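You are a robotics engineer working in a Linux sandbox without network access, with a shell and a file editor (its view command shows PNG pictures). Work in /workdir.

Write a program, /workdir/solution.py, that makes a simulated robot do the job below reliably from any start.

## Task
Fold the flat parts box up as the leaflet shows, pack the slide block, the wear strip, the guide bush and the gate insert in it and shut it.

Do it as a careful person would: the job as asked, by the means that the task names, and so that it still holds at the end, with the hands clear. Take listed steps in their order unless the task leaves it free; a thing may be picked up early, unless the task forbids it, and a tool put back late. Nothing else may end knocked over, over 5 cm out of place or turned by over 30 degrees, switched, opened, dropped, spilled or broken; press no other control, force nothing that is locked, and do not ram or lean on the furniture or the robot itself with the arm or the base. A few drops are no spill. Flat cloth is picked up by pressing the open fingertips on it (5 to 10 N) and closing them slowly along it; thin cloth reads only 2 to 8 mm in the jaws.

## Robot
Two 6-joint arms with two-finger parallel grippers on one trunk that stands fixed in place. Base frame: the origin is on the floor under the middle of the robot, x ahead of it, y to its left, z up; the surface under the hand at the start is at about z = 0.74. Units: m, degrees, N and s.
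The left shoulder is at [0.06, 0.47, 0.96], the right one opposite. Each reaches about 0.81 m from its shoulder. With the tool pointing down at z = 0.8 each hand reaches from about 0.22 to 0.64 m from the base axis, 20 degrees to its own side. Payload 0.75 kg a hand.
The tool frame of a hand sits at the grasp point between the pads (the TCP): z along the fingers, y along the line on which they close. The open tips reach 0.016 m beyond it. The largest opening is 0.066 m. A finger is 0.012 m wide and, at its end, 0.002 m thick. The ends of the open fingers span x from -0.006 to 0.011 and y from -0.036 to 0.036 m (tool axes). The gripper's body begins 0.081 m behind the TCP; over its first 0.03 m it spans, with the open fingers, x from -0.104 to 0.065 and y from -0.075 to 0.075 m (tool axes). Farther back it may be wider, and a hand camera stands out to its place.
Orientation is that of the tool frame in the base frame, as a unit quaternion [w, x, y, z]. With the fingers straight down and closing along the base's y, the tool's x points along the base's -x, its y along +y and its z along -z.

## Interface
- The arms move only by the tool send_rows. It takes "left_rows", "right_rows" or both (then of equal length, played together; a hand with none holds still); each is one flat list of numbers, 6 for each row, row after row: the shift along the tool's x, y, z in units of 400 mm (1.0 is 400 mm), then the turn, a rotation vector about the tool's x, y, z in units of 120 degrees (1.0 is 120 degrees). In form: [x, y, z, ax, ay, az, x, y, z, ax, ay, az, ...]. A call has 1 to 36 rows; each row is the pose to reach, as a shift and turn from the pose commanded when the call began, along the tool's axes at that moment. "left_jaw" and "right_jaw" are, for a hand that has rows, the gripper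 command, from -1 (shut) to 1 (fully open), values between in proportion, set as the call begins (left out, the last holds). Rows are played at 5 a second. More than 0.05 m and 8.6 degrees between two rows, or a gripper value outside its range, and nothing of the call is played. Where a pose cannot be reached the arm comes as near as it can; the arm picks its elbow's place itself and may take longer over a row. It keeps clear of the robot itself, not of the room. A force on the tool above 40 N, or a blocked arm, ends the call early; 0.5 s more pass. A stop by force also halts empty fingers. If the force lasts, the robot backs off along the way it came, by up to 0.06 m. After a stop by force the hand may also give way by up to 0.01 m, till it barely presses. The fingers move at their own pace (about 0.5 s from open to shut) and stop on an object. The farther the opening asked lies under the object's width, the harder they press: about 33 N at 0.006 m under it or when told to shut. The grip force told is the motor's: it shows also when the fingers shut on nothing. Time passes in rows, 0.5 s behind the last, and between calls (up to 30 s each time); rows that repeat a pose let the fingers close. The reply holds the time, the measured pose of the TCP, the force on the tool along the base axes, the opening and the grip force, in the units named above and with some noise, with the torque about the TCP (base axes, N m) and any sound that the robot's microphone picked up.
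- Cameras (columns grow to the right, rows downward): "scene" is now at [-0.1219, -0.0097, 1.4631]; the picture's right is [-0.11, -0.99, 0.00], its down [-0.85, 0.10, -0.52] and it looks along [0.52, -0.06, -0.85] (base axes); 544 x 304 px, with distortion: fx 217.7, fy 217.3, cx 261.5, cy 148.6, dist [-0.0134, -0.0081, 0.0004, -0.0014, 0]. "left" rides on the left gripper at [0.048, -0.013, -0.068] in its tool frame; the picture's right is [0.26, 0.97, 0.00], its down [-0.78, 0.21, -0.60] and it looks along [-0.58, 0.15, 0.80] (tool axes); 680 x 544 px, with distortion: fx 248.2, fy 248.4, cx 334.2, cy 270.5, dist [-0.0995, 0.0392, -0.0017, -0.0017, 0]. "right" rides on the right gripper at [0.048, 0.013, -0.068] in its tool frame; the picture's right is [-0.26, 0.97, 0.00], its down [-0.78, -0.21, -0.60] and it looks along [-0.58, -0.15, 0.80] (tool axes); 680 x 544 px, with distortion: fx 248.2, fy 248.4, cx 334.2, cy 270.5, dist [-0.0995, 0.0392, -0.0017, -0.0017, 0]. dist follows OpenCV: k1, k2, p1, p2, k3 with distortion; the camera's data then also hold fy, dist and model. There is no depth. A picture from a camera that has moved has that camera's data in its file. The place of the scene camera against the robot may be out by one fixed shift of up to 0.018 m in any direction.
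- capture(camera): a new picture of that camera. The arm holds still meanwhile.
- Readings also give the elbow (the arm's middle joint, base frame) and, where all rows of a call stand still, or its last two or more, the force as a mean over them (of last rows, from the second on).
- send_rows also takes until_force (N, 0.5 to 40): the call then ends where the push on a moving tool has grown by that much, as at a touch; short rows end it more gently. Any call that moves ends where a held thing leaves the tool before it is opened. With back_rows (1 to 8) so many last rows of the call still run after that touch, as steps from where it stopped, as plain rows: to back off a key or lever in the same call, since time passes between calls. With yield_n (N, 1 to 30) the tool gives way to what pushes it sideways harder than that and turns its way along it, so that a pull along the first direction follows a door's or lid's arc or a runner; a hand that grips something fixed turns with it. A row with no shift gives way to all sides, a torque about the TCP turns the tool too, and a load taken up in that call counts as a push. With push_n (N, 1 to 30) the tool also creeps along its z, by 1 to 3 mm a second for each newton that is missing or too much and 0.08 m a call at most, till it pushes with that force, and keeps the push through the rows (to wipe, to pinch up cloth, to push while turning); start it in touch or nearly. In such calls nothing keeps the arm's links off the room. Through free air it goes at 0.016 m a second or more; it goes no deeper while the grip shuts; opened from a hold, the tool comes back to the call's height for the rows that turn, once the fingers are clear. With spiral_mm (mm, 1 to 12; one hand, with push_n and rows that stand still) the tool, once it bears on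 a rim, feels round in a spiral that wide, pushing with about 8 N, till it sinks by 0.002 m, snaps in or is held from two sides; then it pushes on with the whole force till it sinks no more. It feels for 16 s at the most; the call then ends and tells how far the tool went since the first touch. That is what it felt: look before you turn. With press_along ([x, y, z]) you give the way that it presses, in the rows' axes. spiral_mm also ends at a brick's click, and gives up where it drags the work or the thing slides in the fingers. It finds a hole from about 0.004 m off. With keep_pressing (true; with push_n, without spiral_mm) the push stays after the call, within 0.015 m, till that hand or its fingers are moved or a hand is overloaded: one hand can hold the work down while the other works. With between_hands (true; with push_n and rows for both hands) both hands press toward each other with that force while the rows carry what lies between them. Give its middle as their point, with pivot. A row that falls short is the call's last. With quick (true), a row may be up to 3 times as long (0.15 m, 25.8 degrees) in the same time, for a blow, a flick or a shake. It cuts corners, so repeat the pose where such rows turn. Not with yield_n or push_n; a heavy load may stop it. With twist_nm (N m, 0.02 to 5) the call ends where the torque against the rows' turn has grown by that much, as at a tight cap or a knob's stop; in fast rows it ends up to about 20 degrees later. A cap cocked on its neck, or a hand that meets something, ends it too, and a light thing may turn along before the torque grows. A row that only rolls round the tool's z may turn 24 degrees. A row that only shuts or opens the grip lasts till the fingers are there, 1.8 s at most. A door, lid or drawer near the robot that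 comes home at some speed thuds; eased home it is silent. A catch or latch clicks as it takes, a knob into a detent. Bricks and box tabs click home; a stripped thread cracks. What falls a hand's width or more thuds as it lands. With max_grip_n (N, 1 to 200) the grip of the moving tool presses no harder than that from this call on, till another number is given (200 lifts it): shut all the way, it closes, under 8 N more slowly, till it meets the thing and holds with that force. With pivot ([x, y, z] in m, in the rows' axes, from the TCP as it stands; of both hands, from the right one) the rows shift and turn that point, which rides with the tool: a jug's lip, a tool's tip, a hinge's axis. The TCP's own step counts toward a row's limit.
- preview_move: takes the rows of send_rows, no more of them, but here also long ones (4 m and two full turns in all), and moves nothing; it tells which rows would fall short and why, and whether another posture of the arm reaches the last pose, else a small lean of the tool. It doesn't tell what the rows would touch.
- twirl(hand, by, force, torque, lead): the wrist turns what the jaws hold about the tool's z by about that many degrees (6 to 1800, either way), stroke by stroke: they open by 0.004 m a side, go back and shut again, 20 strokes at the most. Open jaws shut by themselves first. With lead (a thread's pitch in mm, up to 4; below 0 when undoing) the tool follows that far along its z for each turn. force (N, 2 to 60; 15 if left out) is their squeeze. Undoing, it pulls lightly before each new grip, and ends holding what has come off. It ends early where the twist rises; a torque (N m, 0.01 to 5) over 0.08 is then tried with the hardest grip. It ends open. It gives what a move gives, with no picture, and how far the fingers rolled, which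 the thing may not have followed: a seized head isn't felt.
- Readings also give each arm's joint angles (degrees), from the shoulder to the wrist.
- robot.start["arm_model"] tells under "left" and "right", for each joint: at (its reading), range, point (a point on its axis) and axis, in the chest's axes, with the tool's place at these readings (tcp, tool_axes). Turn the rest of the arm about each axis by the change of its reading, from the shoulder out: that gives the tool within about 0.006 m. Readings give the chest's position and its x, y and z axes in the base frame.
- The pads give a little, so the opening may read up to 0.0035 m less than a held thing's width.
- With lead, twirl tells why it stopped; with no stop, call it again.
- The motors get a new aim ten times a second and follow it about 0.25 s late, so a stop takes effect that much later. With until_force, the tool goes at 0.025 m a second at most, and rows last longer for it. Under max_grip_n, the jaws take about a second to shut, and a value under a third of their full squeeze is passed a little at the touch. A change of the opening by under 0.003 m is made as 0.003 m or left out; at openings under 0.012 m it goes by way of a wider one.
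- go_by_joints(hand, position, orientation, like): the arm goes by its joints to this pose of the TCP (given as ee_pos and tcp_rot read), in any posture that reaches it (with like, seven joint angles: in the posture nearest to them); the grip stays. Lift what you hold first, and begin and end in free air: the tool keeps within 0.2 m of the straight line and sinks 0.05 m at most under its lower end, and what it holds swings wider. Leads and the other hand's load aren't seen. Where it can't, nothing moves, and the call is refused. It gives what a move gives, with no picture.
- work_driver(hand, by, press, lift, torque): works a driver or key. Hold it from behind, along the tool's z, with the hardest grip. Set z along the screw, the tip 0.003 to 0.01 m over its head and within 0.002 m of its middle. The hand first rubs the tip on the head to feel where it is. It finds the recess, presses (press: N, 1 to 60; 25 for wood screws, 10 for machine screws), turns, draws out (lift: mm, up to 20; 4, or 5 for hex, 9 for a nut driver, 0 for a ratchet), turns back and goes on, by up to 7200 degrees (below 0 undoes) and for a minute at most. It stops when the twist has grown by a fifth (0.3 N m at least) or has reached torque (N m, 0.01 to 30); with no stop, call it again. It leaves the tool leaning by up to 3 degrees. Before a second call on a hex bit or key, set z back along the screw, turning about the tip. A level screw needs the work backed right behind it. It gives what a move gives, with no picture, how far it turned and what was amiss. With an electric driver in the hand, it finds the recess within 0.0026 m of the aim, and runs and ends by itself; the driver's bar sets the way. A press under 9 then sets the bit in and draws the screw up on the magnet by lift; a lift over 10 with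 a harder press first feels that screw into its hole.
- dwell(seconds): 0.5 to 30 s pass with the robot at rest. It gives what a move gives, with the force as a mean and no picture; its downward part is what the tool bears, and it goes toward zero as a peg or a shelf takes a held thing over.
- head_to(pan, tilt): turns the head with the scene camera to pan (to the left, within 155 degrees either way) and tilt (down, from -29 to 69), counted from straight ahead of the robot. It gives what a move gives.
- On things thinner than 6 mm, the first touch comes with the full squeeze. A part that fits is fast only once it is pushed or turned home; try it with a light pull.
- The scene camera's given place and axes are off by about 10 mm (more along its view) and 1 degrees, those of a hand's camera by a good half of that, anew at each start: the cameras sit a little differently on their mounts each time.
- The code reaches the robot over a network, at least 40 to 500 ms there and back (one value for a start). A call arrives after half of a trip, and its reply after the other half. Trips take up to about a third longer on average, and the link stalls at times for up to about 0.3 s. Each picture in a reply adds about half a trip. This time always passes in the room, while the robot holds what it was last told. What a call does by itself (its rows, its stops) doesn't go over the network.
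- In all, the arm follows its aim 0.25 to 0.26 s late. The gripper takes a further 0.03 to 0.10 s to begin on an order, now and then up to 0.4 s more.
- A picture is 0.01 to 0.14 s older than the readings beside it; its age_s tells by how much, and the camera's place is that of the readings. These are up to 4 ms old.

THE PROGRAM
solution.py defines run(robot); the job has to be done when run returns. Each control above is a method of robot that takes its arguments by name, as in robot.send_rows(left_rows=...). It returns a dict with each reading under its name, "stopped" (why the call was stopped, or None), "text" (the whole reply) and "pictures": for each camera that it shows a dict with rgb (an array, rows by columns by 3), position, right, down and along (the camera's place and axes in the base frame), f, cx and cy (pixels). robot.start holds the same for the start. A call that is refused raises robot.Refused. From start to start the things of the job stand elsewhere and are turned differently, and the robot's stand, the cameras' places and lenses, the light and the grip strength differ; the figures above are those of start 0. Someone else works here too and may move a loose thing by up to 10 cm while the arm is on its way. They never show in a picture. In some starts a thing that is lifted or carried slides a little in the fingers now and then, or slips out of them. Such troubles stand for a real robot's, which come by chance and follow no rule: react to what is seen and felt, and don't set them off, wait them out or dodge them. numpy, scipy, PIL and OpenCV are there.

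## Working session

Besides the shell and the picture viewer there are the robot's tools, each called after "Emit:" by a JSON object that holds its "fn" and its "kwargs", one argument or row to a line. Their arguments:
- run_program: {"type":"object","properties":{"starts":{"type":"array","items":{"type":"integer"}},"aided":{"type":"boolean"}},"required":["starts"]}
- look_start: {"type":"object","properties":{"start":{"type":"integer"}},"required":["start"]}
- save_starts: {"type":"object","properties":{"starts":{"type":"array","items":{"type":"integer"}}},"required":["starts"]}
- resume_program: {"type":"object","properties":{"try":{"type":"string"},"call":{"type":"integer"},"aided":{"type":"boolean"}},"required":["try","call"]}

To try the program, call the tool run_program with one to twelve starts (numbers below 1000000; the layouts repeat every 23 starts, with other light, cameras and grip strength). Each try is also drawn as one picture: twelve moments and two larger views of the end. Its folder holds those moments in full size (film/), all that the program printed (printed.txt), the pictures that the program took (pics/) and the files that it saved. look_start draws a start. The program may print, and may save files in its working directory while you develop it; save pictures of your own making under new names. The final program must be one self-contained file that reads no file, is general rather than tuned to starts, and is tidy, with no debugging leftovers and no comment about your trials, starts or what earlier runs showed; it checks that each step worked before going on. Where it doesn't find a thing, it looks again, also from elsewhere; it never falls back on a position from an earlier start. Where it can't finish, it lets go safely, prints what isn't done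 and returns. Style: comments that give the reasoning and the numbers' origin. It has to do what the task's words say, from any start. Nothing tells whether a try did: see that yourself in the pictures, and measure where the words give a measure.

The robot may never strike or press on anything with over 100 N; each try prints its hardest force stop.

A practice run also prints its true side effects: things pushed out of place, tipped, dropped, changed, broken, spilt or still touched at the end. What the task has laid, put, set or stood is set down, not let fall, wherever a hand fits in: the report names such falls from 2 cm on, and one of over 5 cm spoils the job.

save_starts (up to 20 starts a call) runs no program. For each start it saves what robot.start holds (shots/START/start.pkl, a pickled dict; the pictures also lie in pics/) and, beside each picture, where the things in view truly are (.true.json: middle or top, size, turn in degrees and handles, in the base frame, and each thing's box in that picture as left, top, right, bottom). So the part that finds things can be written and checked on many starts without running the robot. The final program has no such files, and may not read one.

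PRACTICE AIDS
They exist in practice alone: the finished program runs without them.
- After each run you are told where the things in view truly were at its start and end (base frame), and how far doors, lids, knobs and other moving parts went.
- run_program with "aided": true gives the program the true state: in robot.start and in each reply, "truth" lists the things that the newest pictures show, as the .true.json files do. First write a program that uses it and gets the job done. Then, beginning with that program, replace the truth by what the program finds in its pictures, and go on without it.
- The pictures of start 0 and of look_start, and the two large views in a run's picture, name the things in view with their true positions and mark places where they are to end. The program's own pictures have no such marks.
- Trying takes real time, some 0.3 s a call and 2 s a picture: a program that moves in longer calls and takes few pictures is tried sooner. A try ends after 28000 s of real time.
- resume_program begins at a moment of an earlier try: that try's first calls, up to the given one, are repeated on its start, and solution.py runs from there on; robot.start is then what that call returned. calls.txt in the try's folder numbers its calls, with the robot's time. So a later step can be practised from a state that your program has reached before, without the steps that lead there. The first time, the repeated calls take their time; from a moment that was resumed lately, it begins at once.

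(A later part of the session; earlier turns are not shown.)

```bash
cd /workdir; grep -v "#DBG" src/i_fold.py; grep -v "#DBG" src/h_bench.py; grep -v "#DBG" src/g_follow.py
```

```text
# ---------------------------------------------------------------- folding with one hand
HOVER = 0.11


class Fork:
    """One finger pins the card beside a crease while the other prises up the flat panel beyond it.

    The blank weighs too little to stay put against a crease, so something must hold it down."""

    def __init__(self, hands, arm, box, name, along):
        self.hands, self.arm = hands, arm
        poses = box.panel_poses()
        parent = poses[PANELS[name][0]]
        point, axis = crease_line(name)
        self.out = parent[:3, :3] @ PANELS[name][1]
        # The front wall is taken by the fold of its hem, since the hem itself stands up by then.
        edge = carry(poses["top"], crease_line("inner")[0]) if name == "front" else carry(poses[name], point + PANELS[name][1] * panel_length(name))
        reach = (edge - carry(parent, point)) @ self.out + CARD / 2 * np.sin(box.folds[name])
        self.inset = min(OPEN - 3.5 * MM - reach, 20 * MM)
        self.span = self.inset + reach
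        self.overhang = edge[2] - TABLE + 12 * MM if name == "front" else None
        self.start = self.pin = carry(parent, point + np.abs(axis) * along + Z * CARD / 2) - self.out * self.inset
        self.flat = -CARD / OPEN   # the tilt with one finger on the card and one on the table
        self.ease, self.side = max((arm.path_ease([self.goal(tilt, OPEN, side=side).T for tilt in np.radians([0, 15, 30, 44])]), side)
                                   for side in (1, -1))
        if min(self.pin[0], edge[0] + (self.pin - carry(parent, point))[0]) < NEAR_LIMIT - 0.01:
            self.ease = min(self.ease, 0)
        self.hover = raised(self.goal(0, OPEN).T, HOVER)

    def goal(self, tilt, opening, press=0, other=0, side=None):
        """The line of the jaws rises by tilt; the pinning finger presses with `press`, the other with `other`."""
        side = side or self.side
        R = axes(self.out * np.sin(tilt) - Z * np.cos(tilt), side * (self.out * np.cos(tilt) + Z * np.sin(tilt)))
        heel = 2 * MM * (tilt > 0)   # a tilted fingertip stands on the outer edge of its 2 mm end
        at = finger(-side, opening + 2 * heel)
        centre = at + (finger(side, opening) - at) * other / max(press + other, 1)
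        return Push(placed(self.pin - self.out * heel, R, at), -Z * (press + other), centre)

    def land(self, press):
        hands, arm = self.hands, self.arm
        T = self.goal(self.flat, OPEN).T
        if self.overhang:
            outside = pose(None, self.out * 18 * MM) @ T
            hands.move(arm, raised(outside, 70 * MM), raised(outside, self.overhang), step=15 * MM, jaw=OPEN)
        else:
            hands.move(arm, raised(T, 50 * MM), step=25 * MM, jaw=OPEN)
        hands.move(arm, raised(T, 6 * MM), step=15 * MM)
        hands.settle(arm)
        hands.play(arm, [T, self.goal(self.flat, OPEN, press / 2, 2), self.goal(self.flat, OPEN, press, 3)])

    def prise(self, span, squeeze, press, tilts, shove):
        """Squeeze the panel's edge toward the pin and tilt the hand: friction takes the edge along.

        The hand also shoves inward. Dragged the other way, the blank would load only the pin."""
        def goal(tilt, other=0):
            # As the panel rises, its edge comes nearer the pin by some 7 mm a radian.
            push = self.goal(tilt, span - 7 * MM * max(tilt, 0), press * (1 - 0.3 * tilt), other)
            push.force -= self.out * min(shove / self.arm.give(push, self.out), 6)
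            return push

        self.hands.play(self.arm, [goal(self.flat, 3)] * 3, span - 18 * MM, max_grip_n=squeeze)
        span = self.arm.width
        self.hands.play(self.arm, [goal(tilt) for tilt in np.radians(tilts)])

    def slid(self):
        """How far the pinning finger, and the blank under it, has slid."""
        return (carry(self.arm.tool, finger(-self.side, self.arm.width)) - self.start) * [1, 1, 0]

    def lower(self, tilt, press):
        """Let the panel go and put the free finger back on the table; the blank stays where it has slid to."""
        self.pin = self.pin - self.arm.lag(finger(-self.side, self.arm.width)) * [1, 1, 0]
        # Opening the jaws of a steeply tilted hand would drive the pinning finger into the table.
        self.hands.play(self.arm, [self.goal(t, self.arm.width, press) for t in np.linspace(tilt, 16 * DEG, 4)])
        self.hands.play(self.arm, [self.goal(t, OPEN, press) for t in np.linspace(14 * DEG, self.flat, 4)], OPEN)

    def pump(self):
        """Two strokes: the first breaks the crease, the second gets under the edge that then stands up."""
        self.land(14)
        self.prise(self.span, 10, 19, [-2, -1, *range(1, 22, 2), *range(25, 38, 3)], 38 * MM)
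        self.lower(37 * DEG, 10)
        self.prise(self.span - 2 * MM, 7, 15, range(2, 43, 4), 19 * MM)

    def leave(self):
        """Open the jaws with the pinning finger kept in place, so that the panel springs back unhindered.

        The jaws are quicker than the arm, so they open fully only when the finger no longer presses."""
        arm = self.arm
        pin = carry(arm.tool, finger(-self.side, arm.width)) + Z * 3 * MM
        for opening in (min(arm.width + 5 * MM, OPEN), OPEN):
            T = placed(pin, arm.aim[:3, :3], finger(-self.side, opening))
            self.hands.move(arm, T, step=12 * MM, jaw=opening, max_grip_n=FULL_GRIP)
        self.hands.move(arm, raised(backed(T, 25 * MM), 25 * MM), raised(self.goal(0, OPEN).T, HOVER), step=20 * MM)


class Grip:
    """A panel held by its faces. Turning it presses its parent onto the table, which gives the counter-force."""

    def __init__(self, hands, arm, name, tips, inward, states, sides=(1, -1)):
        """The fingers point along `inward` and end at `tips`, both given in the flat blank."""
        self.hands, self.arm, self.name, self.box = hands, arm, name, states[0]
        self.slant = np.eye(4)   # how the hand departs from the box's true shape, to put a load on it
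        poses = [box.panel_poses()[name] for box in states]
        seats = [placed(tips, axes(inward, side * Z)) for side in sides]
        self.ease, self.seat = max(((arm.path_ease([backed(poses[0] @ seat, 35 * MM)] + [T @ seat for T in poses]), seat) for seat in seats),
                                   key=lambda pair: pair[0])
        self.hover = backed(self.tool(self.box), 30 * MM)
        self.hover = raised(self.hover, max(TABLE + 0.1 - carry(self.hover, TIP)[2], 30 * MM))

    def tool(self, box):
        return self.slant @ box.panel_poses()[self.name] @ self.seat

    def take(self, box, opening, T=None):
        self.box, T = box, self.tool(box) if T is None else T
        self.hands.move(self.arm, raised(backed(T, 35 * MM), 20 * MM), step=25 * MM, jaw=opening, max_grip_n=FULL_GRIP)
        self.hands.move(self.arm, backed(T, 30 * MM))
        self.hands.settle(self.arm)
        self.hands.move(self.arm, T)
        self.hands.set_jaws(self.arm, 0)

    def check(self):
        """Card in the jaws reads 1.8 mm, as the pads give; shut on nothing they read 0."""
        if not 0.8 * MM < self.arm.width < 6 * MM:
            raise Mishap(f"the {self.name} is not in the jaws")

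    def scoop(self, box, held):
        """Take a panel that stands flatter than the hand can lean: the squeeze brings it up to the state `held`."""
        angle = np.arcsin(-self.tool(held)[2, 2])
        point, out = crease_line(self.name)[0], PANELS[self.name][1]
        along = carry(self.seat, TIP) - point
        along -= out * np.dot(along, out)
        crossing = carry(box.panel_poses()[self.name], point + along + out * (panel_length(self.name) - 11 * MM))
        T = placed(crossing, self.tool(held)[:3, :3], TIP - Z * 10 * MM)
        T = backed(T, max(TABLE + 3 * MM + 15 * MM * np.cos(angle) - carry(T, TIP)[2], 0) / np.sin(angle))
        self.take(held, 30 * MM, T)
        # The squeeze can bring the panel upright only as the hand rises.
        self.box = self.box.changed(shift=(carry(T, TIP) - carry(self.tool(self.box), TIP)) * [1, 1, 0])
        self.hands.move(self.arm, self.tool(self.box), step=4 * MM)
        self.check()

    def bring(self, box, press=0, step=10 * MM):
        n = max(len(line(self.tool(self.box), self.tool(box), step)), int(abs(box.folds[self.name] - self.box.folds[self.name]) / (6 * DEG)))
        # Where the arm is stiff, half a millimetre of error would use up a newton; so the aim also goes a little lower.
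        path = [Push(raised(self.tool(blend(self.box, box, k / n)), -0.1 * MM * press), -Z * press) for k in range(n + 1)]
        self.box = box
        self.hands.play(self.arm, path)

    def bend(self, degrees, press=3):
        self.bring(self.box.changed({self.name: degrees * DEG}), press)

    def take_higher(self, by):
        """Grip again nearer the edge. The panel must stand at rest, or it would lift the box with the finger."""
        self.hands.play(self.arm, [self.tool(self.box)] * 2, 26 * MM)
        self.seat = backed(self.seat, by)
        self.hands.move(self.arm, self.tool(self.box))
        self.hands.set_jaws(self.arm, 0)
        self.check()

    def flatten(self, stages):
        """Beyond 136 degrees the hand cannot lean with the panel; the upper finger presses it on alone.

        A stage is the jaws' opening (mm) and rows of the panel's angle, the hand's lean and the force."""
        upper = -1 if self.seat[2, 1] > 0 else 1
        spot = carry(self.seat, TIP) - Z * CARD / 2

        def goal(opening, angle, lean, force):
            R = self.tool(self.box.changed({self.name: (90 + lean) * DEG}))[:3, :3]
            at = finger(upper, max(opening * MM, CARD))
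            point = carry(self.box.changed({self.name: angle * DEG}).panel_poses()[self.name], spot)
            return Push(placed(point, R, at), -Z * force, at)

        try:
            for opening, rows in stages:
                self.hands.play(self.arm, [goal(opening, *row) for row in rows], opening * MM)
        except Mishap:
            pass   # stopped by force, the panel has been pressed as far as it goes
        angle, lean, force = rows[-1]
        self.hands.play(self.arm, [goal(opening, a, min(lean, a - 90), force * max(a - 140, 0) / (angle - 140) / 2)
                                   for a in np.arange(angle, 90, -8)])
        self.hands.move(self.arm, raised(self.arm.aim, 70 * MM), step=20 * MM)

    def release(self, opening):
        T = self.tool(self.box)
        self.hands.play(self.arm, [T] * 2, opening)
        self.hands.move(self.arm, backed(T, 40 * MM), raised(backed(T, 40 * MM), 40 * MM), step=20 * MM)


# A crease springs back to 0.6 of what it was bent beyond 15 degrees, so only a panel pressed nearly
# flat stays upright. The sides' ears meet the walls at 150 degrees; the wings can go to 176.
PRESS_DOWN = [(0, [(140, 46, 6), (144, 46, 10), (146, 46, 12)]), (13, [(148, 46, 12), (148, 46, 12), (150, 40, 14), (151, 40, 16)])]
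PRESS_FLAT = [PRESS_DOWN[0], (13, [(149, 46, 12), (152, 40, 12)]), (20, [(156, 32, 13), (162, 24, 13)]),
              (26, [(167, 15, 13), (172, 8, 14), (176, 5, 15), (176, 5, 15)])]


def edge_grip(hands, arm, name, along, states, depth=22 * MM):
    point, axis = crease_line(name)
    out = PANELS[name][1]
    return Grip(hands, arm, name, point + np.abs(axis) * along + out * (panel_length(name) - depth), -out, states)


def ear_grip(hands, arm, box, name):
    """From above, on the upright side's ear, with ease to roll it in by 165 degrees."""
    side = PANELS[name][0]
    up = PANELS[side][1]
    states = [box.changed({side: 86 * DEG, name: angle}) for angle in np.linspace(box.folds[name], 165 * DEG, 5)]
    return Grip(hands, arm, name, crease_line(name)[0] + PANELS[name][1] * 34 * MM + up * 126 * MM, -up, states)


class Drag:
    """The fingertips press on a flat wing or ear and slide the blank: rubber grips card better than card does wood."""
    PRESS = 12

    def __init__(self, hands, arm, states):
        self.hands, self.arm = hands, arm
        few = states[:-1:3] + states[-1:]

        def merit(seat):
            path = [state.frame @ seat for state in few]
            ease, points = arm.path_ease(path), np.array(path)[:, :3, 3]
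            # Fingertips twist on the card unless they travel some 0.25 m for each radian that it is to turn.
            lacking = 0.25 * np.abs(wrap(np.diff([state.yaw for state in few]))) - np.linalg.norm(np.diff(points, axis=0), axis=1)
            return -9 if ease < 0 else (min(ease, 12 * DEG) - 4 * lacking.clip(0).sum() - 5 * max(NEAR_LIMIT - points[:, 0].min(), 0)
                                        - 0.02 * np.abs(arm.solve(path[0]) - arm.aim_joints).max())

        spots = [(sign * 107, 205) for sign in SIDES.values()]
        spots += [(sign * 116, y) for side, sign in SIDES.items() for y in (-96, 94) if states[0].folds[side + " side"] < 5 * DEG]
        self.seat = max((placed(np.r_[np.array(spot) * MM, CARD], axes(-Z, heading(roll)))
                         for spot in spots for roll in np.radians(np.arange(0, 360, 30))), key=merit)
        self.hover = raised(states[0].frame @ self.seat, HOVER)

    def run(self, states):
        hands, arm = self.hands, self.arm
        path = [states[0].frame @ self.seat]
        for state in states[1:]:
            path += line(path[-1], state.frame @ self.seat, 14 * MM)
        hands.move(arm, raised(path[0], 6 * MM), step=20 * MM, jaw=20 * MM)
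        hands.settle(arm)
        pulls = [Push(T, self.PRESS * (0.3 * unit(T[:3, 3] - last[:3, 3]) - Z)) for last, T in zip(path, path[1:])]
        hands.play(arm, [Push(path[0], -Z * share * self.PRESS) for share in (0, 0.5, 1)] + pulls
                   + [Push(path[-1], -Z * share * self.PRESS) for share in (1, 0.5, 0)])
        hands.move(arm, raised(path[-1], 10 * MM), raised(path[-1], HOVER), step=20 * MM)


class Tow:
    """Once a side stands up, it is the handle by which the box is slid."""

    def __init__(self, hands, arm, states):
        def grip(name):
            lifted = {name: min(states[0].folds[name] + 10 * DEG, 88 * DEG)}
            return edge_grip(hands, arm, name, 0, [state.changed(lifted) for state in states[::3] + states[-1:]])

        self.held = max((grip(name) for name in upright_sides(states[0])), key=lambda grip: grip.ease)
        self.hover = raised(self.held.tool(self.held.box), 80 * MM)

    def run(self, states):
        held = self.held
        states = [state.changed({held.name: held.box.folds[held.name]}) for state in states]
        held.take(states[0], 44 * MM)
        held.check()
        held.hands.play(held.arm, [Push(held.tool(state), -Z) for state in states])
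        held.box = states[-1]
        held.release(44 * MM)


def upright_sides(box):
    return [side + " side" for side in SIDES if box.folds[side + " side"] > 55 * DEG]
# ---------------------------------------------------------------- room on the table, and moving the box about
# The deck hides the table nearer than this from the head, so no finger presses there.
NEAR_LIMIT = 0.27


class Bench:
    """Where the table is bare: wherever a scene picture showed wood, and under the blank."""

    def __init__(self, views, blank):
        under = filled(shadows(blank, Z * 10), np.array([MAP_X[0], MAP_Y[0]]), (len(MAP_X), len(MAP_Y)))
        bare = cv2.dilate(under, np.ones((7, 7), np.uint8))
        for view in views:
            pale, _, valid = paleness(view)
            bare |= valid & (pale < 0.45)
        bare = cv2.morphologyEx(bare, cv2.MORPH_CLOSE, np.ones((5, 5), np.uint8))
        hidden = MAP_X < NEAR_LIMIT + 0.02
        bare[hidden] = bare[hidden.sum()]
        bare[MAP_X < DECK_EDGE - 0.03] = 0
        self.distance = (cv2.distanceTransform(bare, cv2.DIST_L2, 5) - cv2.distanceTransform(1 - bare, cv2.DIST_L2, 5)) * GRID

    def room(self, outline, box):
        """The least distance from the box's outline (in its own axes) to anything else."""
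        cells = (carry(box.frame, outline)[:, :2] - [MAP_X[0], MAP_Y[0]]) / GRID
        return map_coordinates(self.distance, cells.T, order=1, mode="nearest").min()

    def stand(self, box, wanted, ease, drift, may_stay):
        """The place nearest the wanted one (x, y, yaw in degrees) where the box has room and the hands have ease.

        `drift` is how far the work will shove the box, in its own axes."""
        outline = Box(0, 0, 0, box.folds).rims()[::5]
        outline = np.vstack([outline, outline + drift])

        def cost(place):
            return np.hypot(place.x - wanted[0], place.y - wanted[1]) / (20 * MM) + abs(wrap(place.yaw - wanted[2] * DEG)) / (5 * DEG)

        steps = np.arange(-7, 8) * 15 * MM
        places = sorted((Box(wanted[0] + dx, wanted[1] + dy, (wanted[2] + da) * DEG, box.folds)
                         for dx in steps for dy in steps for da in range(-20, 21, 5) if wanted[0] + dx > NEAR_LIMIT + 0.02), key=cost)
        best, best_margin = None, -np.inf
        for place in ([box] if may_stay and abs(wrap(box.yaw - wanted[2] * DEG)) < 22 * DEG else []) + places:
            # Enough is 10 mm of room and 7 degrees of ease; a place that the box already has may have less.
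            # Room gives way first: a neighbour nudged by some millimetres is no harm, a pose out of reach is.
            margin = (self.room(outline, place) + 20 * MM) / (30 * MM) + 0.23 * (place is box)
            if margin > best_margin:
                margin = min(margin, ease(place) / (7 * DEG) + 0.3 * (place is box))
                if margin >= 1:
                    return place
                if margin > best_margin:
                    best, best_margin = place, margin
        return best

    def route(self, box, goal):
        """States that take the box to a place, by the half-way place that leaves most room on a short way."""
        outline = Box(0, 0, 0, box.folds).rims()[::5]
        enough = min(self.room(outline, box), self.room(outline, goal), 15 * MM)
        middle = blend(box, goal, 0.5)
        quarter = wrap(goal.yaw - box.yaw) / 4

        def states(shift, count):
            via = middle.changed(shift=shift)
            return [blend(a, b, k / count) for a, b in ((box, via), (via, goal)) for k in range(count)] + [goal]

        def merit(shift):
            room = min(self.room(outline, state) for state in states(shift, 4))
            return min(room, enough) - 0.05 * np.hypot(*shift[:2]) - 0.01 * abs(shift[2]) - (middle.x + shift[0] < NEAR_LIMIT + 0.02)

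        steps = np.arange(-4, 5) * 25 * MM
        shift = max(((dx, dy, da * quarter) for dx in steps for dy in steps for da in (-1, 0, 1)), key=merit)
        length = np.hypot(goal.x - box.x, goal.y - box.y) / 2 + np.hypot(*shift[:2])
        return states(shift, int(max(length / (12 * MM), (2 * abs(quarter) + abs(shift[2])) / (4 * DEG))) + 1)
# ---------------------------------------------------------------- following the box
def refine(views, box, free, reaches=(8, 5, 3, 2), panels=PANELS, unsure=()):
    """Fit the box's place and the named creases to the white borders in the views."""
    spread = np.r_[10 * MM, 10 * MM, 4 * DEG, [(8 if n in unsure else 2) * DEG for n in free],
                   np.tile([0.7 * MM] * 3 + [0.25 * DEG] * 3, len(views))]
    x = np.zeros(len(spread))

    def unpack(x):
        folds = {name: box.folds[name] + change for name, change in zip(free, x[3:])}
        return box.changed(folds, x[:3]), [c @ nudge(n) for c, n in zip(cameras, x[3 + len(free):].reshape(-1, 6))]

    def misfits(x):
        moved, nudged = unpack(x)
        poses = moved.panel_poses()
        return np.concatenate([o.misfit(poses, c) for o, c in zip(outlines, nudged)])

    cameras = [view.camera for view in views]
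    for reach in reaches:
        moved, nudged = unpack(x)
        outlines = [Outline(view, moved, camera, panels) for view, camera in zip(views, nudged)]
        for outline in outlines:
            outline.snap(reach)
        for _ in range(2):
            # Neighbouring border points share their errors, so each counts as a 2 px measurement.
            weights = 0.5 / np.hypot(1, misfits(x) * 3 / reach)
            x, covariance = least_squares(lambda x: np.r_[misfits(x) * weights, x / spread], x, 1)
    moved, _ = unpack(x)
    good = np.concatenate([o.found for o in outlines]) & (np.abs(misfits(x)) < 1.2)
    # A newest picture that disagrees with older ones means that the box has been moved in between.
    newest = good[len(good) - len(outlines[-1].found):]
    moved.fit = min(good.mean(), newest.mean() + 0.15 if len(newest) > 40 else 1) if len(good) > 40 else 0.0
    moved.support = good.sum() - 1.5 * (~good).sum()
    moved.doubt = max([np.sqrt(covariance[3 + k, 3 + k]) for k, name in enumerate(free) if name in unsure], default=0)
    return moved


def border_score(view, outline, pixels, width):
    """Sum of the steps in brightness across supposed borders."""
    level = view.log_pale[width]
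    step = view.sample(level, pixels - width * outline.normals) - view.sample(level, pixels + width * outline.normals)
    return np.sum(np.clip(step, -0.4, 0.4) * view.shows(pixels))


def follow(views, box, outcome, slack):
    """Find the box again near where it was. An outcome gives, for the creases that have changed, degrees or a range of them."""
    unsure = {name: angles for name, angles in outcome.items() if isinstance(angles, tuple)}
    box = box.changed({name: angle * DEG for name, angle in outcome.items() if name not in unsure})
    known = [n for n in PANELS if not any(n in family(name) for name in unsure)]
    outlines = [Outline(view, box, panels=known) for view in views]

    def place_score(shift):
        move = box.changed(shift=shift).frame @ inverse(box.frame)
        return sum(border_score(v, o, v.project(carry(move, o.points)), 4) for v, o in zip(views, outlines))

    shifts = np.arange(-slack, slack + MM, 4 * MM)
    turns = np.arange(-slack, slack + MM, 5 * MM) * 6
    places, starts = sorted(((dx, dy, da) for dx in shifts for dy in shifts for da in turns), key=place_score), []
    # The box has many parallel edges, so the coarse search's best place may be a false one.
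    while places and len(starts) < 3:
        starts.append(places[-1])
        places = [place for place in places if np.hypot(*np.subtract(place, starts[-1])[:2]) > 5 * MM]
    box = max((refine(views, box.changed(shift=start), [], (8, 5, 3), known) for start in starts), key=lambda fitted: fitted.support)

    def likeliest(start, name, count):
        """The angles at which the panel's borders show best. Borders that should show and do not count against."""
        trials = [start.changed({name: angle * DEG}) for angle in range(unsure[name][0], unsure[name][1] + 1, 2)]
        outlines = [[Outline(view, trial, panels=family(name)) for view in views] for trial in trials]
        score = np.array([sum(border_score(o.view, o, o.pixels, 2) - 0.05 * len(o.pixels) for o in each) for each in outlines])
        peaks = [k for k in np.argsort(-score) if score[k] >= score[max(k - 2, 0):k + 3].max()]
        return [trials[k] for k in peaks[:count]]

    trials = [box]
    for name in unsure:
        trials = [trial for start in trials for trial in likeliest(start, name, 4 if len(trials) == 1 else 1)]
    free = [n for n in CREASES if n in unsure or abs(box.folds[n]) > 3 * DEG]
    return max((refine(views, trial, free, (4, 3, 2), unsure=unsure) for trial in trials), key=lambda fitted: fitted.support)
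```

```bash
cd /workdir; cat runs/084_start205/printed.txt | cut -c1-200; awk '{ $1="";$2="";$3=""; print}' runs/084_start205/calls.txt | sort | uniq -c | sort -rn | head; cat runs/084_start205/pics/$(ls runs/084_start205/pics | grep right.json | tail -1) | head -c 900; echo; for r in 080 081; do grep -h -E "mishap|pressing again|beginning|letting" runs/${r}_start*/printed.txt | sed 's/row [0-9]*/row N/; s/at [0-9]* N.*//' | sort | uniq -c; done
```

```text
mishap: stopped in row 3 (right hand): the force on the tool passed its limit at 40 N (the readings are from after the stop); the commanded pose is now the measured one
mishap: stopped in row 6 (right hand): the held thing left the tool; the commanded pose is now the measured one
mishap: stopped in row 6 (right hand): the held thing left the tool; the commanded pose is now the measured one
The box is folded, packed and shut.
    683    send_rows
    158    capture
    131    go_by_joints
      1    head_to
{"position": [0.4334, -0.4247, 0.9677], "right": [0.1535, 0.3867, 0.9094], "down": [0.9717, -0.2263, -0.0677], "along": [0.1796, 0.894, -0.4105], "f": 248.2, "cx": 334.2, "cy": 270.5, "fy": 248.4, "dist": [-0.0995, 0.0392, -0.0017, -0.0017, 0], "model": "radial", "age_s": 0.046}
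      1 mishap: stopped in row N (left hand): the held thing left the tool; the commanded pose is now the measured one
     13 mishap: stopped in row N (right hand): the force on the tool passed its limit 
      5 mishap: stopped in row N (right hand): the held thing left the tool; the commanded pose is now the measured one
      1 mishap: the box is not where the hands left it
      2 mishap: the gate insert is not in the jaws
      1 mishap: the guide bush is not in the jaws
      5 mishap: the inner wall did not come down between the fingers
      2 mishap: the lid has come down on a wall
      5 mishap: the slide block and its place are not both within reach
      1 pressing again: stopped in row N (left hand): the force on the tool passed its limit 
      1 pressing again: stopped in row N (right hand): the force on the tool passed its limit 
      1 letting go: stopped in row N (left hand): the force on the tool passed its limit 
      5 mishap: a finger has come down on something beside the slide block
      5 mishap: a finger has come down on something beside the wear strip
      4 mishap: stopped in row N (left hand): the held thing left the tool; the commanded pose is now the measured one
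      7 mishap: stopped in row N (right hand): the force on the tool passed its limit 
      1 mishap: stopped in row N (right hand): the held thing left the tool; the commanded pose is now the measured one
      1 mishap: the guide bush is not in the jaws
      1 mishap: the slide block and its place are not both within reach
      1 mishap: the wear strip is not in the jaws
      4 pressing again: stopped in row N (right hand): the force on the tool passed its limit 
```

```bash
cd /workdir; grep -v "#DBG" src/b_box.py; grep -v "#DBG" src/c_view.py; grep -v "#DBG" src/e_see.py
```

```text
# ---------------------------------------------------------------- the box
# Box axes: origin on the table under the floor's middle, X to the box's right, Y toward the
# lid. The die-cut outline (mm) was measured on rectified pictures of the flat blank.
CARD = 2.8 * MM


def both_sides(points):
    """Whole outline from its right half."""
    return points + [(-x, y) for x, y in points[::-1]]


# name: parent, direction away from the crease, the crease's distance along it, convex pieces
PANELS = {
    "floor": (None, None, 0, [both_sides([(91.4, -71.4), (91.4, 71.4)])]),
    "front": ("floor", -Y, 71.4, [both_sides([(91.8, -120.4), (91.8, -71.4)])]),
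    "top": ("front", -Y, 120.4, [both_sides([(87.7, -127.4), (87.7, -120.4)])]),
    "inner": ("top", -Y, 127.4, [both_sides([(84.6, -172.5), (87.7, -127.4)])] + [
        [(s * 34, -175.4), (s * 66, -175.4), (s * 68, -172.5), (s * 32, -172.5)] for s in (1, -1)]),
    "back": ("floor", Y, 71.4, [both_sides([(91.4, 71.4), (91.4, 120.4)])]),
    "lid": ("back", Y, 120.4, [both_sides([(87, 120.4), (87, 253.2)])]),
    "flap": ("lid", Y, 253.2, [both_sides([(81, 253.2), (71, 294)])]),
}
SIDES = {"right": 1, "left": -1}
for _name, _s in SIDES.items():
    for _panel, _parent, _out, _crease, _outline in (
        ("side", "floor", _s * X, 91.4, [(91.4, -68.1), (140.7, -68.1), (140.7, 68.1), (91.4, 68.1)]),
        ("front ear", _name + " side", -Y, 68,
         [(94.5, -127.2), (128.6, -127.2), (138.8, -107), (138.8, -68), (94.5, -68)]),
        ("back ear", _name + " side", Y, 68,
         [(94.5, 68), (138.8, 68), (138.8, 104.4), (128.8, 124), (94.5, 124)]),
        ("wing", "lid", _s * X, 87,
         [(87, 126), (96, 128.4), (106.4, 136.6), (117.3, 151.3), (127.8, 171), (127.8, 230.3), (87, 246.7)]),
    ):
        PANELS[f"{_name} {_panel}"] = (_parent, _out, _crease, [[(_s * x, y) for x, y in _outline]])
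CREASES = list(PANELS)[1:]
SLOTS = [[(s * 31.8, -66.8), (s * 68.3, -66.8), (s * 68.3, -62.3), (s * 31.8, -62.3)] for s in (1, -1)]


def crease_line(name):
    """A point on a crease and its axis in the flat blank; a positive turn folds inward."""
    _, out, distance, _ = PANELS[name]
    return out * distance * MM + Z * CARD / 2, np.cross(out, Z)


class Box:
    """Where the box stands and how far each crease is folded (radians)."""

    def __init__(self, x, y, yaw, folds=None):
        self.x, self.y, self.yaw = x, y, yaw
        self.folds = dict.fromkeys(CREASES, 0.0)
        self.folds.update(folds or {})

    def changed(self, folds=None, shift=(0, 0, 0)):
        return Box(self.x + shift[0], self.y + shift[1], self.yaw + shift[2], {**self.folds, **(folds or {})})

    @property
    def frame(self):
        return pose(turn(Z * self.yaw), (self.x, self.y, TABLE))

    def bent(self, **degrees):
        return self.changed({name.replace("_", " "): angle * DEG for name, angle in degrees.items()})

    def panel_poses(self):
        """For each panel, the motion that takes flat-blank coordinates to the base frame."""
        poses = {"floor": self.frame}
        for name in CREASES:
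            point, axis = crease_line(name)
            poses[name] = poses[PANELS[name][0]] @ about(point, axis * self.folds[name])
        return poses

    def rims(self, panels=PANELS):
        poses = self.panel_poses()
        return np.vstack([carry(poses[name], RIMS[name][0]) for name in panels])


def blend(a, b, share):
    """A box part of the way from one state to another."""
    return a.changed({n: a.folds[n] + share * (b.folds[n] - a.folds[n]) for n in CREASES},
                     share * np.array([b.x - a.x, b.y - a.y, wrap(b.yaw - a.yaw)]))


def panel_length(name):
    _, out, distance, pieces = PANELS[name]
    return (max(np.dot(corner, out[:2]) for corner in pieces[0]) - distance) * MM


def family(name):
    """A panel and all that hangs on it."""
    return [name] + [n for child in CREASES if PANELS[child][0] == name for n in family(child)]


def anticlockwise(outline):
    P = np.array(outline, float) * MM
    Q = np.roll(P, -1, 0)
    return P if np.sum(P[:, 0] * Q[:, 1] - P[:, 1] * Q[:, 0]) > 0 else P[::-1]


NOTHING, CUT, OUTER, WHITE = range(4)


def prism(name, outline):
    """Planes n.p <= d of a convex piece of card, and what each shows: a face, a fold or a cut edge."""
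    P = anticlockwise(outline)
    E = np.roll(P, -1, 0) - P
    N = np.column_stack([E[:, 1], -E[:, 0], 0 * E[:, 0]]) / np.linalg.norm(E, axis=1)[:, None]
    creases = [PANELS[n][1:3] for n in CREASES if name in (n, PANELS[n][0])]
    creased = [any(abs(middle @ out[:2] / MM - distance) < 0.3 for out, distance in creases) for middle in P + E / 2]
    return np.vstack([Z, -Z, N]), np.r_[CARD, 0, np.sum(N[:, :2] * P, 1)], np.r_[WHITE, OUTER, np.where(creased, OUTER, CUT)]


def rim_points(outlines, spacing=4 * MM):
    """Points on both rims of the cut edges, with the edge's direction."""
    points, directions = [], []
    for outline in outlines:
        P = anticlockwise(outline)
        for a, b in zip(P, np.roll(P, -1, 0)):
            n = max(1, int(np.linalg.norm(b - a) / spacing))
            for z in (CARD, 0):
                points += [np.r_[a + (b - a) * (k + 0.5) / n, z] for k in range(n)]
                directions += [np.r_[unit(b - a), 0]] * n
    return np.array(points), np.array(directions)


PRISMS = [(name, *prism(name, piece)) for name in PANELS for piece in PANELS[name][3]]
RIMS = {name: rim_points(PANELS[name][3] + (SLOTS if name == "floor" else [])) for name in PANELS}


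def cast_rays(poses, origin, rays):
    """What each ray from the origin meets first on the box, and how far away."""
    kind = np.full(len(rays), NOTHING)
    depth = np.full(len(rays), np.inf)
    for name, normals, offsets, kinds in PRISMS:
        T = poses[name]
        o, d = T[:3, :3].T @ (origin - T[:3, 3]), rays @ T[:3, :3]
        rate = d @ normals.T
        rate[np.abs(rate) < 1e-9] = 1e-9
        t = (offsets - normals @ o) / rate
        entries = np.where(rate < 0, t, -np.inf)
        entry, leave = entries.max(1), np.where(rate > 0, t, np.inf).min(1)
        hit = (entry < leave) & (entry > 0) & (entry < depth)
        # The outside is white too, but it looks so only where it faces the ceiling's light.
        face = np.where((kinds == OUTER) & (normals @ T[2, :3] > 0.3), WHITE, kinds)[entries.argmax(1)]
        if name == "floor":
            at = (o + d * np.where(hit, entry, 0)[:, None]) / MM
            (x0, y0), _, (x1, y1), _ = SLOTS[0]
            face[(np.abs(at[:, 0]) > x0) & (np.abs(at[:, 0]) < x1) & (at[:, 1] > y0) & (at[:, 1] < y1)] = CUT
        kind[hit], depth[hit] = face[hit], entry[hit]
    return kind, depth


# ---------------------------------------------------------------- pictures
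class View:
    """One picture with its lens and its camera's pose (x right, y down, z along)."""

    def __init__(self, picture):
        self.rgb = np.asarray(picture["rgb"])
        self.focal = np.array([picture["f"], picture.get("fy", picture["f"])])
        self.centre = np.array([picture["cx"], picture["cy"]])
        self.dist = np.array(picture.get("dist", np.zeros(5)), float)
        R = np.column_stack([picture["right"], picture["down"], picture["along"]])
        self.camera = pose(Rotation.from_matrix(R).as_matrix(), picture["position"])
        smooth = cv2.GaussianBlur(self.rgb.astype(np.float32), (0, 0), 0.7)
        # The robot is black: wide dark patches hide the scene and their borders are no card edges.
        brightness = smooth.max(2)
        dark = (brightness < 0.36 * np.percentile(brightness, 92)).astype(np.uint8)
        dark = cv2.morphologyEx(dark, cv2.MORPH_OPEN, np.ones((9, 9), np.uint8))
        self.hidden = cv2.dilate(dark, np.ones((7, 7), np.uint8)) > 0
        # White card in the shade is darker than the wood, but it is bluer under any light. So its outline is
        # sought in the blue that exceeds the wood's share; the card's brown cut edge has none of that either.
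        red, blue = smooth[..., 0], smooth[..., 2]
        self.pale = np.maximum(blue - np.percentile((blue / (red + 1))[~self.hidden], 8) * red, -4)
        self.log_pale = {width: cv2.GaussianBlur(np.log(self.pale + 10) / 2, (0, 0), width / 2) for width in (2, 4)}

    def distort(self, xy):
        k1, k2, p1, p2, k3 = self.dist
        x, y = xy[..., 0], xy[..., 1]
        r2 = x * x + y * y
        gain = 1 + r2 * (k1 + r2 * (k2 + r2 * k3))
        return np.stack([x * gain + 2 * p1 * x * y + p2 * (r2 + 2 * x * x),
                         y * gain + 2 * p2 * x * y + p1 * (r2 + 2 * y * y)], -1)

    def project(self, points, camera=None):
        """Pixels of base-frame points; points behind the camera land far outside the picture."""
        camera = self.camera if camera is None else camera
        c = (np.asarray(points, float) - camera[:3, 3]) @ camera[:3, :3]
        xy = np.clip(c[..., :2] / np.maximum(c[..., 2:], 1e-4), -4, 4)
        return np.where(c[..., 2:] > 1e-4, self.distort(xy) * self.focal + self.centre, -1e4)

    def rays(self, pixels, camera=None):
        camera = self.camera if camera is None else camera
        aim = (np.asarray(pixels, float) - self.centre) / self.focal
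        xy = aim.copy()
        for _ in range(25):
            xy += 0.6 * (aim - self.distort(xy))
        d = np.concatenate([xy, np.ones_like(xy[..., :1])], -1)
        return d / np.linalg.norm(d, axis=-1, keepdims=True) @ camera[:3, :3].T

    def shows(self, pixels, border=3):
        """Which pixels lie in the picture and are not covered by the robot."""
        h, w = self.hidden.shape
        u, v = pixels[..., 0], pixels[..., 1]
        inside = (u >= border) & (v >= border) & (u < w - 1 - border) & (v < h - 1 - border)
        return inside & ~self.hidden[np.clip(v + 0.5, 0, h - 1).astype(int), np.clip(u + 0.5, 0, w - 1).astype(int)]

    def sample(self, image, pixels):
        return map_coordinates(image, [pixels[..., 1], pixels[..., 0]], order=1, mode="nearest")


class Outline:
    """The borders of the white face that a view should show for a supposed box."""

    def __init__(self, view, box, camera=None, panels=PANELS):
        self.view = view
        camera = view.camera if camera is None else camera
        poses = box.panel_poses()
        self.panel = np.concatenate([[list(PANELS).index(name)] * len(RIMS[name][0]) for name in panels])
        self.local = np.vstack([RIMS[name][0] for name in panels])
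        self.points = points = np.vstack([carry(poses[name], RIMS[name][0]) for name in panels])
        along = np.vstack([RIMS[name][1] @ poses[name][:3, :3].T for name in panels])
        self.pixels = view.project(points, camera)
        tangent = view.project(points + along * 0.2 * MM, camera) - self.pixels
        self.normals = tangent[:, ::-1] * [1, -1] / (np.linalg.norm(tangent, axis=1)[:, None] + 1e-9)
        self.range = np.linalg.norm(points - camera[:3, 3], axis=1)
        self.keep(view.shows(self.pixels))
        beside = np.vstack([self.pixels - 0.4 * self.normals, self.pixels + 0.4 * self.normals])
        kind, depth = cast_rays(poses, camera[:3, 3], view.rays(beside, camera))
        kind, depth = kind.reshape(2, -1), depth.reshape(2, -1)
        self.normals[kind[1] == WHITE] *= -1
        self.keep((kind.max(0) == WHITE) & (kind.min(0) <= CUT) & (depth.min(0) > self.range - 3 * MM))

    def keep(self, chosen):
        for field in ("panel", "local", "points", "pixels", "normals", "range"):
            setattr(self, field, getattr(self, field)[chosen])

    def predicted(self, poses, camera):
        T = np.array([poses[name] for name in PANELS])[self.panel]
        return self.view.project(np.einsum("nij,nj->ni", T[:, :3, :3], self.local) + T[:, :3, 3], camera)

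    def snap(self, reach):
        """Move each point along its normal to the best bright-to-dark step within reach pixels."""
        steps = np.arange(-reach - 1.5, reach + 1.6, 0.5)
        lines = self.pixels[:, None] + steps[:, None] * self.normals[:, None]
        aside = (self.normals[:, ::-1] * [1, -1])[:, None]
        level = sum(self.view.sample(self.view.pale, lines + k * aside) for k in (-1, 0, 1)) / 3
        drop = level[:, :-4] - level[:, 4:]
        contrast = drop / (level[:, :-4] + 10)
        merit = drop * np.exp(-0.5 * (steps[2:-2] / (reach + 1)) ** 2) * self.view.shows(lines[:, 2:-2], 1)
        peak = (drop[:, 1:-1] >= drop[:, :-2]) & (drop[:, 1:-1] >= drop[:, 2:])
        best = np.where(peak, merit[:, 1:-1], -1).argmax(1) + 1
        rows = np.arange(len(best))
        a, b, c = (drop[rows, best + k] for k in (-1, 0, 1))
        self.offset = steps[best + 2] + 0.25 * np.clip((a - c) / np.minimum(a - 2 * b + c, -1e-6), -1, 1)
        self.found = (contrast[rows, best] > 0.09) & (merit[rows, best] > 0) & peak[rows, best - 1]
        self.targets = self.pixels + self.offset[:, None] * self.normals

    def misfit(self, poses, camera):
        return np.sum((self.predicted(poses, camera) - self.targets) * self.normals, 1) * self.found

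# ---------------------------------------------------------------- finding the box, and fitting the cameras to it
GRID = 4 * MM
SPOTTED = 0.2   # the least score at which a search is worth following up; the box in full view scores 0.5 to 0.9
MAP_X, MAP_Y = np.arange(0.0, 0.95, GRID), np.arange(-0.8, 0.5, GRID)


def top_view(view, image, height=TABLE):
    """An image of a view laid onto a level plane (rows along x, columns along y), and where it is valid."""
    gx, gy = np.meshgrid(MAP_X, MAP_Y, indexing="ij")
    pixels = view.project(np.stack([gx, gy, 0 * gx + height], -1))
    u = pixels.astype(np.float32)
    return cv2.remap(image, u[..., 0], u[..., 1], cv2.INTER_LINEAR), view.shows(pixels)


def paleness(view):
    """Top view of how much less yellow than the table's wood each place is: 0 wood, 1 card."""
    rgb, valid = top_view(view, view.rgb.astype(np.float32))
    tint = np.log((rgb[..., 2] + 5) / (rgb[..., 0] + 5))
    middle = valid & (np.abs(MAP_X - 0.48) < 0.2)[:, None] & (np.abs(MAP_Y + 0.2) < 0.35)
    wood, card = np.percentile(tint[middle], [20, 85])
    return (tint - wood) / (card - wood), rgb, valid


def shadows(box, eye):
    """The panels' outlines as they fall on the table seen from a point."""
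    poses = box.panel_poses()
    corners = [carry(poses[name], np.insert(piece, 2, 0, 1) * MM) for name in PANELS for piece in PANELS[name][3]]
    return [(eye + (c - eye) * (TABLE - eye[2]) / (c[:, 2:] - eye[2]))[:, :2] for c in corners]


def filled(outlines, origin, shape):
    """Outlines filled on a grid of map cells whose first lies at the origin."""
    image = np.zeros(shape, np.uint8)
    for outline in outlines:
        cv2.fillPoly(image, [np.round((outline - origin)[:, ::-1] / GRID * 16).astype(np.int32)], 1, shift=4)
    return image


def search_box(view, box, bench=None):
    """Search a scene picture for the place where the box's outline holds most card, and a band round it least."""
    pale, rgb, valid = paleness(view)
    evidence = (np.clip(4 * (pale - 0.5), -1, 1) * valid).astype(np.float32)
    # The room's floor, the kit board and the leaflet at the table's far side are as pale as the card.
    if bench is None:
        evidence[valid & (rgb[..., 2] < 0.62 * np.percentile(rgb[..., 2][valid], 97))] = -1
        evidence[MAP_X > FAR_LIMIT + 0.05] = -1
    else:
        evidence[bench.distance < 5 * MM] = 0
    # Partly folded, the box looks much the same from both ends; but nothing turns it that far by chance.
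    swing = 180 if bench is None else 60
    best, band = (-np.inf,), np.ones((11, 11), np.uint8)
    for change in np.radians(np.arange(-swing, swing, 3)):
        outlines = shadows(box.changed(shift=(0, 0, change)), view.camera[:3, 3])
        inside = filled(outlines, np.array([box.x, box.y]) - 90 * GRID, (181, 181))
        template = 2.0 * inside - cv2.dilate(inside, band)
        template[cv2.erode(inside, band) > 0] = 0.3
        fit = cv2.filter2D(evidence, -1, template.astype(np.float32), borderType=cv2.BORDER_CONSTANT)
        i, j = np.unravel_index(fit.argmax(), fit.shape)
        best = max(best, (fit[i, j] / np.abs(template).sum(), MAP_X[i], MAP_Y[j], box.yaw + change))
    found = Box(*best[1:], box.folds)
    found.fit = best[0]
    return found


def align_camera(view, box, slack, spread):
    """Correct a view's camera so that the box's borders fit; returns how many do, and the covariance.

    A coarse search over shifts of up to `slack` on the table comes first, as the blank has many
    parallel edges that a local fit could confuse."""
    outline = Outline(view, box)
    if len(outline.local) < 40:
        return 0, None

    def contrast(shift):
        return border_score(view, outline, view.project(carry(box.changed(shift=shift).frame, outline.local)), 4)

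    shifts = np.arange(-slack, slack + MM, 5 * MM)
    turns = np.arange(-slack, slack + MM, 15 * MM) * 3.5
    shift = max(((dx, dy, da) for dx in shifts for dy in shifts for da in turns), key=contrast)
    view.camera = box.frame @ inverse(box.changed(shift=shift).frame) @ view.camera
    poses, camera, x = box.panel_poses(), view.camera, np.zeros(6)
    for reach in (16, 10, 6, 4, 3, 2):
        outline = Outline(view, box)
        outline.snap(reach)
        for _ in range(3):
            weights = 1 / np.hypot(1, outline.misfit(poses, camera @ nudge(x)) * 3 / reach)
            x, covariance = least_squares(
                lambda x: np.r_[outline.misfit(poses, camera @ nudge(x)) * weights, x[:3] / spread, x[3:] / (3 * spread)], x, 1)
        view.camera = camera @ nudge(x)
    return np.mean(outline.found & (np.abs(outline.offset) < 1)), covariance


def finger_edges():
    """Points on the three straight borders that each open fingertip shows its hand's camera."""
    edges = []
    for s in (1, -1):
        near, far = finger(s) + 4.9 * MM * X, finger(s) - 5 * MM * X
        inner, outer = np.array([-0.34, 0.09 * s, -1]) * MM, np.array([0.23, 0.37 * s, -1]) * MM
        back = near + 1.6 * MM * s * Y
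        edges += [(near - 2 * MM * X, far + 2 * MM * X), (far + 3 * inner, far + 38 * inner), (back + 2 * outer, back + 20 * outer)]
    return np.array([np.linspace(a, b, 12) for a, b in edges]) + 0.3 * MM * Z


class FingerPicture:
    """The black fingers against the brightest background that any of a hand's pictures had."""

    def __init__(self, arm, views):
        self.arm, self.view, self.points = arm, views[0], finger_edges()
        self.image = cv2.GaussianBlur(np.max([v.rgb.mean(2) for v in views], 0), (0, 0), 0.7)
        shifts = np.stack(np.meshgrid(*[np.arange(-n, n + 1, 2) * MM for n in (12, 12, 30)]), -1).reshape(-1, 3)
        self.mount_error = np.r_[max(shifts, key=self.contrast), 0, 0, 0]
        for reach in (6, 3):
            pixels, self.normals = self.borders(self.mount_error)
            steps = np.arange(-reach, reach + 0.1, 0.25)
            level = self.view.sample(self.image, pixels[:, :, None] + steps[:, None] * self.normals[:, :, None])
            self.targets = pixels + steps[2:-2][np.abs(level[..., 4:] - level[..., :-4]).argmax(-1)][..., None] * self.normals
            self.trust = 1
            for _ in range(2):
                self.mount_error, _ = least_squares(lambda x: np.r_[self.misfit(x), x / MOUNT_SPREAD], self.mount_error, 2)
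                self.trust = 1 / np.hypot(1, self.misfit(self.mount_error) / self.trust)

    def borders(self, mount_error):
        pixels = self.view.project(self.points, self.arm.mount @ nudge(mount_error))
        along = pixels[:, -1:] - pixels[:, :1]
        return pixels, along[..., ::-1] * [1, -1] / np.linalg.norm(along, axis=-1, keepdims=True)

    def contrast(self, shift):
        pixels, normals = self.borders(np.r_[shift, 0, 0, 0])
        return np.abs(self.view.sample(self.image, pixels + 4 * normals) - self.view.sample(self.image, pixels - 4 * normals)).sum()

    def misfit(self, mount_error):
        return np.sum((self.borders(mount_error)[0] - self.targets) * self.normals, -1).ravel() * self.trust


# How far the joints' zeros and a camera's seat may be out: the robot's description gives 2 to 6
# degrees at the hand, and about 6 mm (more along the view) and 0.6 degrees at the mount.
ZERO_SPREAD = np.radians([1.2, 1.2, 1.2, 3, 3, 3])
MOUNT_SPREAD = np.r_[4 * MM, 4 * MM, 10 * MM, [0.7 * DEG] * 3]


class Sighting:
    """A hand camera's pose as the flat blank showed it, beside the readings of that moment."""

    def __init__(self, arm, view, box, covariance):
        self.arm, self.joints, self.read_pose = arm, arm.joints, arm.read_pose
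        self.camera_in_box = inverse(box.frame) @ view.camera
        spread = 4 * covariance + np.diag([0.4 * MM] * 3 + [0.12 * DEG] * 3) ** 2
        self.weights = np.linalg.inv(np.linalg.cholesky(spread))

    def misfit(self, box, errors):
        tool = self.arm.corrected(self.joints, self.read_pose, errors[:6])
        miss = inverse(box.frame @ self.camera_in_box) @ tool @ self.arm.mount @ nudge(errors[6:])
        return self.weights @ np.r_[miss[:3, 3], rotvec_of(miss[:3, :3])]


def adjust(arms, box, sightings, fingers):
    """Fit the joints' zeros, the cameras' seats and the blank's place to all sightings at once."""
    spread = np.r_[0.05, 0.05, 0.2, np.tile(np.r_[ZERO_SPREAD, MOUNT_SPREAD], len(arms))]

    def misfits(x):
        errors, moved = dict(zip(arms, x[3:].reshape(-1, 12))), box.changed(shift=x[:3])
        return [s.misfit(moved, errors[s.arm]) for s in sightings] + [f.misfit(errors[f.arm][6:]) for f in fingers]

    x = np.concatenate([np.zeros(3)] + [np.r_[arm.zero_errors, arm.mount_error] for arm in arms])
    trust = np.ones(len(sightings) + len(fingers))
    for _ in range(3):
        x, _ = least_squares(lambda x: np.concatenate([x / spread] + [m * w for m, w in zip(misfits(x), trust)]), x, 1)
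        trust = [1 / np.hypot(1, np.sqrt(np.mean(m ** 2)) / 2) for m in misfits(x)]
    for arm, errors in zip(arms, x[3:].reshape(-1, 12)):
        arm.zero_errors, arm.mount_error = errors[:6], errors[6:]
    return box.changed(shift=x[:3])
```

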